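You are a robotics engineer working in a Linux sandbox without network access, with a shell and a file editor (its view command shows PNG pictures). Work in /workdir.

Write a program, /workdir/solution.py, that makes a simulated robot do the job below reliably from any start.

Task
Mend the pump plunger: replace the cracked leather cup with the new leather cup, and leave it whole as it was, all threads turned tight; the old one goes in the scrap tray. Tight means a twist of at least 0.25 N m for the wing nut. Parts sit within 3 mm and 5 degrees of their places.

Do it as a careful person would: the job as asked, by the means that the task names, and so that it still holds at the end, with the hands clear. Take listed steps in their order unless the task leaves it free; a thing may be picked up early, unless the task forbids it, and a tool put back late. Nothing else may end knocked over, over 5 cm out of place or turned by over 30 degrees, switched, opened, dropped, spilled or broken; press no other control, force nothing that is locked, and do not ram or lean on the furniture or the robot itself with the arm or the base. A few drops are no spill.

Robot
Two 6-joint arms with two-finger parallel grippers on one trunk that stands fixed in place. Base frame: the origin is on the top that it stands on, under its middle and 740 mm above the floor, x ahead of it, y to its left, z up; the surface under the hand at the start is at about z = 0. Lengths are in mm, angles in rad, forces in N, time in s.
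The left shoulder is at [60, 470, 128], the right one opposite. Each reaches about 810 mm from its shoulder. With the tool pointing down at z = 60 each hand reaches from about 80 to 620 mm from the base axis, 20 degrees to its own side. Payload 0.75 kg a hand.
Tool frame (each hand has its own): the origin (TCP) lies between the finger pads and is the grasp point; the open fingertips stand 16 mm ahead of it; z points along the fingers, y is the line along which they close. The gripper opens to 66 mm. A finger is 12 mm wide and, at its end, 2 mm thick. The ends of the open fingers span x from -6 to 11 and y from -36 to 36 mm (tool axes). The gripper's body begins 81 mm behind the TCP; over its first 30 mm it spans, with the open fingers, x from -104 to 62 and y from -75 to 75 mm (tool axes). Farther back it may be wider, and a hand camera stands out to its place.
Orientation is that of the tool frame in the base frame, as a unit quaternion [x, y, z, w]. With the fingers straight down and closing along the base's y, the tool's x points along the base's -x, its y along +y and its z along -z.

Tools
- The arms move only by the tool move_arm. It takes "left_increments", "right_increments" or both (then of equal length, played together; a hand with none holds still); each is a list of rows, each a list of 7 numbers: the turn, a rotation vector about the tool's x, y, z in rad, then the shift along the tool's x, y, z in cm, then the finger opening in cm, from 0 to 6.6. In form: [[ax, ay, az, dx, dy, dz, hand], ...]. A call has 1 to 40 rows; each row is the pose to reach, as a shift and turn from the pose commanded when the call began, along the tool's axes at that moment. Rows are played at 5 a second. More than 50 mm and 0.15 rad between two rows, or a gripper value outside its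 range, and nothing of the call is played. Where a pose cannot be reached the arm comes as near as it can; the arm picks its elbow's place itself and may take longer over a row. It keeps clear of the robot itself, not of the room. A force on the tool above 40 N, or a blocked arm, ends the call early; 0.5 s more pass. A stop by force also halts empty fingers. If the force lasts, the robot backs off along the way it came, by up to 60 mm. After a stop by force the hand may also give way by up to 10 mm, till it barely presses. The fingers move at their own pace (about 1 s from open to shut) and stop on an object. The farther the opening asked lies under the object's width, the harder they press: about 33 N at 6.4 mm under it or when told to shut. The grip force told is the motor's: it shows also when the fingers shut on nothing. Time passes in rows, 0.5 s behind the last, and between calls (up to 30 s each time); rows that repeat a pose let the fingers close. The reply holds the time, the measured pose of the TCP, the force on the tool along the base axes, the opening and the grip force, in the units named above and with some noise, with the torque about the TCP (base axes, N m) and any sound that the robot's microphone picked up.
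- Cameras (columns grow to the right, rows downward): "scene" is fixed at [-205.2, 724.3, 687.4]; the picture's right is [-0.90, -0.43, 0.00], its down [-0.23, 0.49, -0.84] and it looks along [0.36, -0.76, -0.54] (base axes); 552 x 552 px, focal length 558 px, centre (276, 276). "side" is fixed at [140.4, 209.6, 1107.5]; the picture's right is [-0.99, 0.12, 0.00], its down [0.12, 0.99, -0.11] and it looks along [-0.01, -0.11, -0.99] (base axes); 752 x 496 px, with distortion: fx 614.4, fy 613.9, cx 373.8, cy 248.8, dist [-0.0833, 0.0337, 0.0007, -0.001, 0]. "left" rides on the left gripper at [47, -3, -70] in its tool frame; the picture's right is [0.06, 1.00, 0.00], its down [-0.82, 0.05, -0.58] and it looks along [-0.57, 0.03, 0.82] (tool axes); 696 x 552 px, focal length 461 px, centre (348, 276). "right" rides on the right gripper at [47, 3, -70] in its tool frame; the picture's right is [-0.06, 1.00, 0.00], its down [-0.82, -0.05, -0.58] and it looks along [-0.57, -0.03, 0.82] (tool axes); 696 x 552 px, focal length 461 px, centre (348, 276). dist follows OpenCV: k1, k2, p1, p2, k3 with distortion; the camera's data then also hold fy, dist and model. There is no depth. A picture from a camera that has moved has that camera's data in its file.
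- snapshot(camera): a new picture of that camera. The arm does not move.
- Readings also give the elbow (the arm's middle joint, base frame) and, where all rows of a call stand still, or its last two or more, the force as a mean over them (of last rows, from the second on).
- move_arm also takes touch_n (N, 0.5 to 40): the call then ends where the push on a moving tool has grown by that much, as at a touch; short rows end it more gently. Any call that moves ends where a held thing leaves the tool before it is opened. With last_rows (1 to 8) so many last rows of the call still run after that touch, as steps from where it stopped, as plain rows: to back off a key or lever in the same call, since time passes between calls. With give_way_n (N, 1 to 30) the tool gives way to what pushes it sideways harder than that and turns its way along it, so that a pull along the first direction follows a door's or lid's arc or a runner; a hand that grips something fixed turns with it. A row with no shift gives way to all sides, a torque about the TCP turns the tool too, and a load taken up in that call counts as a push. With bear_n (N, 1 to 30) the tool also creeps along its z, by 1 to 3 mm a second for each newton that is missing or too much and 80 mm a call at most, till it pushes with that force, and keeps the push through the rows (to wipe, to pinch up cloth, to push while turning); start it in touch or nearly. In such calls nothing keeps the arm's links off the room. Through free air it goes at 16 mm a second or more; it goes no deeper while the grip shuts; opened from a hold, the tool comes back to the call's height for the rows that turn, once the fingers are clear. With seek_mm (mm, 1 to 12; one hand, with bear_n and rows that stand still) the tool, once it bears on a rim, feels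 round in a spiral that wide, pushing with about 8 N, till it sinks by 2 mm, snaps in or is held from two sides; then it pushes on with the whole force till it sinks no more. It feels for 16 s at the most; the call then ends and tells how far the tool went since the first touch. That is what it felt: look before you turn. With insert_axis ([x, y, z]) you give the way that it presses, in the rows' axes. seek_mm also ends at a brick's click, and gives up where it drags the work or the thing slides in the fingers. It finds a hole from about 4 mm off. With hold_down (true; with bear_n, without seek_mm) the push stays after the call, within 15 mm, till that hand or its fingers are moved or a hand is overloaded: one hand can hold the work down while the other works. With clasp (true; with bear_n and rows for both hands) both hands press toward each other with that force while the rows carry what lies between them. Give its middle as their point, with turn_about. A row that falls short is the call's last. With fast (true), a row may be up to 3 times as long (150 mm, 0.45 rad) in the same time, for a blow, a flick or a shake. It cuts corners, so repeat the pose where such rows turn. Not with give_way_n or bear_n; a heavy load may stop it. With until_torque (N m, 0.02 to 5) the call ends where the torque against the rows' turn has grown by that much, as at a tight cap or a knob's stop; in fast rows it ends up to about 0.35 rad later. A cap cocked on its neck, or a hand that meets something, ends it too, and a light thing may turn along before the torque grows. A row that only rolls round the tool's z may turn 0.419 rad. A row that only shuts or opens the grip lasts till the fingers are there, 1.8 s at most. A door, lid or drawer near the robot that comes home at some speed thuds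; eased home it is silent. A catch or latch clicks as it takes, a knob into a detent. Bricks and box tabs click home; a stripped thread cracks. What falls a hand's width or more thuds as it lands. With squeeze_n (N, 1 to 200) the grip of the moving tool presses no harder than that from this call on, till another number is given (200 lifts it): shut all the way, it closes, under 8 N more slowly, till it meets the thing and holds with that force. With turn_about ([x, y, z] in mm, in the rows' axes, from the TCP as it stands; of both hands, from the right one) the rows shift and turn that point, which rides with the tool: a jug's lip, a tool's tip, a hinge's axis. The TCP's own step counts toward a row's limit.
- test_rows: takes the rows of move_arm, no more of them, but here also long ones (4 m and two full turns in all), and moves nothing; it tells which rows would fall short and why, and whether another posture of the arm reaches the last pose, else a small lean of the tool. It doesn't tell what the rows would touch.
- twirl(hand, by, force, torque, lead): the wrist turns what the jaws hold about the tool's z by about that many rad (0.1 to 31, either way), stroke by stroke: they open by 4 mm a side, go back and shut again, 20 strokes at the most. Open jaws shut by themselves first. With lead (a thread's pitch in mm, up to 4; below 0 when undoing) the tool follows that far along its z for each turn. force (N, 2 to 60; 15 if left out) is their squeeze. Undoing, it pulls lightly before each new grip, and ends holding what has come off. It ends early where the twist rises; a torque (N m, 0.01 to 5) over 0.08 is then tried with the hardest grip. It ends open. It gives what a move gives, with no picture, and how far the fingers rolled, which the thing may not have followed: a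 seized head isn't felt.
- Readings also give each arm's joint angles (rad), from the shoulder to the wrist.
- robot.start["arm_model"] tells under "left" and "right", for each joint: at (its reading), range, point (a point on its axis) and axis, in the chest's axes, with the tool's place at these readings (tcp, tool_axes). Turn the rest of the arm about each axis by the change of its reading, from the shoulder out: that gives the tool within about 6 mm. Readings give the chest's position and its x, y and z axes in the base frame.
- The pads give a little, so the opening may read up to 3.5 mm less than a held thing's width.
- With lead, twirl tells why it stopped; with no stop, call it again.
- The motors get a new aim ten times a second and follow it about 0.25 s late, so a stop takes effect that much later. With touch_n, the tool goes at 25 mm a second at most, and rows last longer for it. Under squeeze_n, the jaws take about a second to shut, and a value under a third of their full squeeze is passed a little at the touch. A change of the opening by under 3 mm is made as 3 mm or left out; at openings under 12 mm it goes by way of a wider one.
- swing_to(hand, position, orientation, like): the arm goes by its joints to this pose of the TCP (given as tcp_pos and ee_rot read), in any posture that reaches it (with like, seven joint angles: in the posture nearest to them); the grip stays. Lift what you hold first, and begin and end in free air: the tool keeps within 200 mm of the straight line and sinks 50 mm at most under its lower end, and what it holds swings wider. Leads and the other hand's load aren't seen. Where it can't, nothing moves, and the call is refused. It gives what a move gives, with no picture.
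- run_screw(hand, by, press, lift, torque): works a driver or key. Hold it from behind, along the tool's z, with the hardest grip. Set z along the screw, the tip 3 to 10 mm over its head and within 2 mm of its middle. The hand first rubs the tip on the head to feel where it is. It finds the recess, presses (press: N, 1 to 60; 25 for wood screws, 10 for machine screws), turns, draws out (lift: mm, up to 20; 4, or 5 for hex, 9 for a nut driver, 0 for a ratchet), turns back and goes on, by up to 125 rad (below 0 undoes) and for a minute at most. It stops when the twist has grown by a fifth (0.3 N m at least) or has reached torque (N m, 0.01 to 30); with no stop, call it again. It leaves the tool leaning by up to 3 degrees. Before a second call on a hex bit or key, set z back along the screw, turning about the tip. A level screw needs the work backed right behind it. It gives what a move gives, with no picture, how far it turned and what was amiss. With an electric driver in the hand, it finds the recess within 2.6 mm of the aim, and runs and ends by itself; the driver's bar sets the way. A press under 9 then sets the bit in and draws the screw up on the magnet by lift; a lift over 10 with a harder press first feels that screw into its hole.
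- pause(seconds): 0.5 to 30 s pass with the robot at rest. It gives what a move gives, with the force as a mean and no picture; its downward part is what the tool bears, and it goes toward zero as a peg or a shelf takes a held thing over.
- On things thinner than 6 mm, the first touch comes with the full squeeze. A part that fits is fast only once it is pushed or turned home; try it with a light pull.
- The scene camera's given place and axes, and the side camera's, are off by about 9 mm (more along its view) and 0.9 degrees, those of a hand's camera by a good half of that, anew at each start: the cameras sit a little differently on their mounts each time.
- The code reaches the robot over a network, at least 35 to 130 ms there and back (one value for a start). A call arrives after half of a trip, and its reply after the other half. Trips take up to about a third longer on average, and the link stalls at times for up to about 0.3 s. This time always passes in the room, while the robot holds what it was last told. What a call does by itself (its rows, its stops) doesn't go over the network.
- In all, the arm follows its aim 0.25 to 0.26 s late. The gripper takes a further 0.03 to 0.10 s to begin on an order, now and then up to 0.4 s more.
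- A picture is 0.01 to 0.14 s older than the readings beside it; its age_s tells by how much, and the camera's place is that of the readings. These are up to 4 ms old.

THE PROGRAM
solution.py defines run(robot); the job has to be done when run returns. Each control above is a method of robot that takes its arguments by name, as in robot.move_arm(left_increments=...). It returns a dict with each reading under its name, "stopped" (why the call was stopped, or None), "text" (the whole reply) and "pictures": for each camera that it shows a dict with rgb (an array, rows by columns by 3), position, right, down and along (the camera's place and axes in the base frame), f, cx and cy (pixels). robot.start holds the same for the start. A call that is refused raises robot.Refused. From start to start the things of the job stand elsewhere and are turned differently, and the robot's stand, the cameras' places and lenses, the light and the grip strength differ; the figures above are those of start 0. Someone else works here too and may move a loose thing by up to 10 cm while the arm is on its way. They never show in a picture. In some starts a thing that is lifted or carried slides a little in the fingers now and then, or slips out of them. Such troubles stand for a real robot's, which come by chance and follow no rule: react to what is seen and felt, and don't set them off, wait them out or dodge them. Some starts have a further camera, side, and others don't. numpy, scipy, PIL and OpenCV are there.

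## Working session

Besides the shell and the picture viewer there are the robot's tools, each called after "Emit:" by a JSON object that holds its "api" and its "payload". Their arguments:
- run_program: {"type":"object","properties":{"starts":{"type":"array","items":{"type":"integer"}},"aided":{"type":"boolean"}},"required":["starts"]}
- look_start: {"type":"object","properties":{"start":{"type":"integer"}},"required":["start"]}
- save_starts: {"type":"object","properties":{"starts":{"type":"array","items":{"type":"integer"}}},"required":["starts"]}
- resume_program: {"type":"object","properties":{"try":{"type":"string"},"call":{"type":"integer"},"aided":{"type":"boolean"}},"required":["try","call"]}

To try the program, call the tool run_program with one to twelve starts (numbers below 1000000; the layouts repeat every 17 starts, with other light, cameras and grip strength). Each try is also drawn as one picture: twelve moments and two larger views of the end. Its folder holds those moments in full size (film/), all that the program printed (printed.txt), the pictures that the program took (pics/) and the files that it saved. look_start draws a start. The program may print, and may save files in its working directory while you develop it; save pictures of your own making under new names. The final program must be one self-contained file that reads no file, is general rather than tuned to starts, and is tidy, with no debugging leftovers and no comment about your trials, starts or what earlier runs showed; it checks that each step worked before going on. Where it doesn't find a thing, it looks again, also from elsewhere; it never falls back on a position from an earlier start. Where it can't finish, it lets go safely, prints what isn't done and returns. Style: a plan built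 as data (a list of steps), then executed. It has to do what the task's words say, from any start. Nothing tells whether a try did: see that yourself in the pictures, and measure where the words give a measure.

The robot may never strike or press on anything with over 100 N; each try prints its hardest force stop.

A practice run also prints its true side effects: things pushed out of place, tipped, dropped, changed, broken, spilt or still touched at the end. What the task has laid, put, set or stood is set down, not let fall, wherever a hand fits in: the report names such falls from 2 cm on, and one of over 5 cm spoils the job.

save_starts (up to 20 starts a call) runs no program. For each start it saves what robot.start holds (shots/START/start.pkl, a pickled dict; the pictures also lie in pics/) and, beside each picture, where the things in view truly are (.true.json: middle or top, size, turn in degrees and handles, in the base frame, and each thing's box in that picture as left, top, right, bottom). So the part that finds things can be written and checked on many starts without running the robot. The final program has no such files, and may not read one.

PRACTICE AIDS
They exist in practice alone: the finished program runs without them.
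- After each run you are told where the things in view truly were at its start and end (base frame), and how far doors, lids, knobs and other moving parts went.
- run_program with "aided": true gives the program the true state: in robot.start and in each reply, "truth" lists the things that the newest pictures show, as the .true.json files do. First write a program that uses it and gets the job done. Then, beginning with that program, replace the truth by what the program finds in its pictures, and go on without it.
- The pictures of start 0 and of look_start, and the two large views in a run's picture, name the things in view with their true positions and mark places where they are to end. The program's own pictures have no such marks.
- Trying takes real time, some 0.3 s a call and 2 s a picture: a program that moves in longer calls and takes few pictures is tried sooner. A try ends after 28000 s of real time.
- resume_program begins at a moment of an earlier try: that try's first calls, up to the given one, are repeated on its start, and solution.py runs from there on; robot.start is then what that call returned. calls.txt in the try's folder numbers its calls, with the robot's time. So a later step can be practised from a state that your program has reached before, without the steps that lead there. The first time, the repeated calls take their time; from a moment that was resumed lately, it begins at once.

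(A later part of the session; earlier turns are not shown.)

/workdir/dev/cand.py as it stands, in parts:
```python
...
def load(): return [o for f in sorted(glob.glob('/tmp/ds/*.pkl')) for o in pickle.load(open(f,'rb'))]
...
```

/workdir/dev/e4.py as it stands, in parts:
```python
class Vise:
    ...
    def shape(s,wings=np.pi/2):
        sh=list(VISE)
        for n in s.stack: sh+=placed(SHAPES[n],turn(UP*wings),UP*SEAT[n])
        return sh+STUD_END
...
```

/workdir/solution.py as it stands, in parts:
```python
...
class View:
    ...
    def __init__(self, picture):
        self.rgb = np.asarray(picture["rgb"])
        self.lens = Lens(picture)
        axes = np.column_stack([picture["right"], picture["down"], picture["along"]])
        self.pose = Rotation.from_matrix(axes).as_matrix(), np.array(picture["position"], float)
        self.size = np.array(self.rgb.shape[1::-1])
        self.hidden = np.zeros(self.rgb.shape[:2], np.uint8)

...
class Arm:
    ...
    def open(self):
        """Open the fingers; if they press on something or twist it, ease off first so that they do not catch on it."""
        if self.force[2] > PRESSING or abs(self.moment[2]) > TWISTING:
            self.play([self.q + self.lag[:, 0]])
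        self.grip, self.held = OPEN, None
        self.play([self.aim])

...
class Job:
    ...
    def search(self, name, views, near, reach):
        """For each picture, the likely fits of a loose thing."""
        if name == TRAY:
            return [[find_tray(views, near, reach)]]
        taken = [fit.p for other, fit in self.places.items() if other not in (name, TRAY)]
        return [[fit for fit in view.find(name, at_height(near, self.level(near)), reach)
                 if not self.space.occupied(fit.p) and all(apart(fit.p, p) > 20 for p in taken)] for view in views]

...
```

```bash
cd /workdir; ls runs/049_start1024/film; python - <<'E'
import glob,json,cv2,numpy as np,re
V={1024:(184,-28),1025:(219,-64),1026:(160,100),1027:(184,-28),1028:(255,-99),1029:(184,-42),1030:(184,-42),1031:(255,-28),1032:(184,-28),1033:(240,-255),1034:(184,-42),1035:(184,-28)}
def crop(f,p,half):
    j=json.load(open(f[:-4]+'.json')); im=cv2.imread(f)
    d=np.array([*p,135.])-j['position']; z=d@j['along']; u=j['cx']+j['f']*(d@j['right'])/z; v=j['cy']+j['f']*(d@j['down'])/z
    s=half*j['f']/z; M=np.array([[80/s,0,80-u*80/s],[0,80/s,80-v*80/s]])
    return cv2.warpAffine(im,M,(160,160),flags=cv2.INTER_CUBIC)
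rows=[]
for s,p in V.items():
    d='runs/049_start%d'%s
    hand=sorted([f for f in glob.glob(d+'/pics/*.png') if re.search('_(left|right).png',f)],key=lambda f:int(f.split('/')[-1].split('_')[0]))
    first=d+'/pics/000_scene.png'
    last=sorted(glob.glob(d+'/film/*'),key=lambda f:[int(x) for x in re.findall(r'\d+',f.split('/')[-1])])
    last=[f for f in last if f.endswith('.png') or f.endswith('.jpg')][-1]
    j=json.load(open(first[:-4]+'.json')); im=cv2.imread(last); k=im.shape[1]/cv2.imread(first).shape[1]
    dd=np.array([*p,135.])-j['position']; z=dd@j['along']; u=(j['cx']+j['f']*(dd@j['right'])/z)*k; v=(j['cy']+j['f']*(dd@j['down'])/z)*k; sc=65*j['f']/z*k
    end=cv2.warpAffine(im,np.array([[80/sc,0,80-u*80/sc],[0,80/sc,80-v*80/sc]]),(160,160),flags=cv2.INTER_CUBIC)
    t=np.hstack([crop(first,p,65),end,crop(hand[-1],p,50)]); cv2.putText(t,str(s),(3,14),0,.5,(0,255,255),1); rows.append(t)
cv2.imwrite('v/m.png',np.vstack([np.hstack(rows[i:i+3]) for i in range(0,12,3)]))
E
cmp solution.py <(cat src/*.py) && echo same; grep -n "open(\|import \|truth\|pickle" solution.py | grep -v "arm.open()\|def open"
```

```text
00_0s.png
01_22s.png
02_61s.png
03_90s.png
04_115s.png
05_143s.png
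06_204s.png
07_252s.png
08_296s.png
09_367s.png
10_507s.png
11_586s.png
same
6:from collections import namedtuple
7:from functools import cached_property
8:from itertools import chain, islice
10:import cv2
11:import numpy as np
12:from scipy import ndimage
13:from scipy.spatial.transform import Rotation
```

View /workdir/v/m.png

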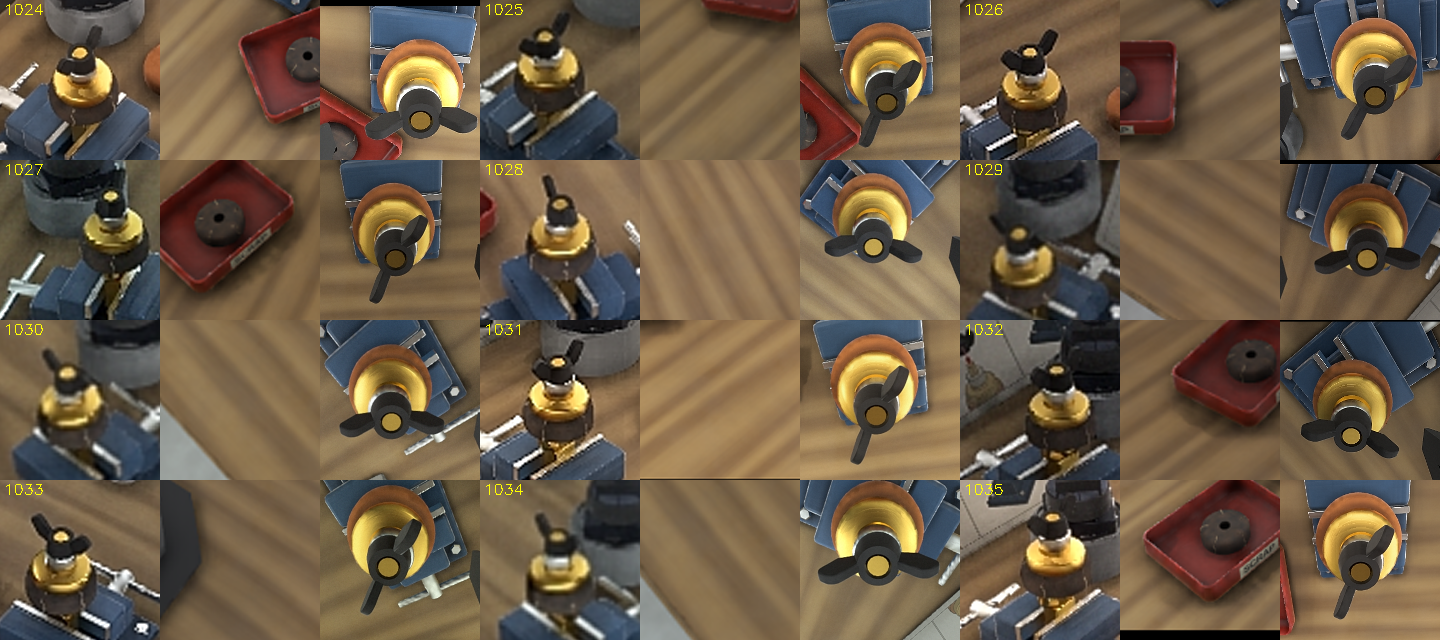

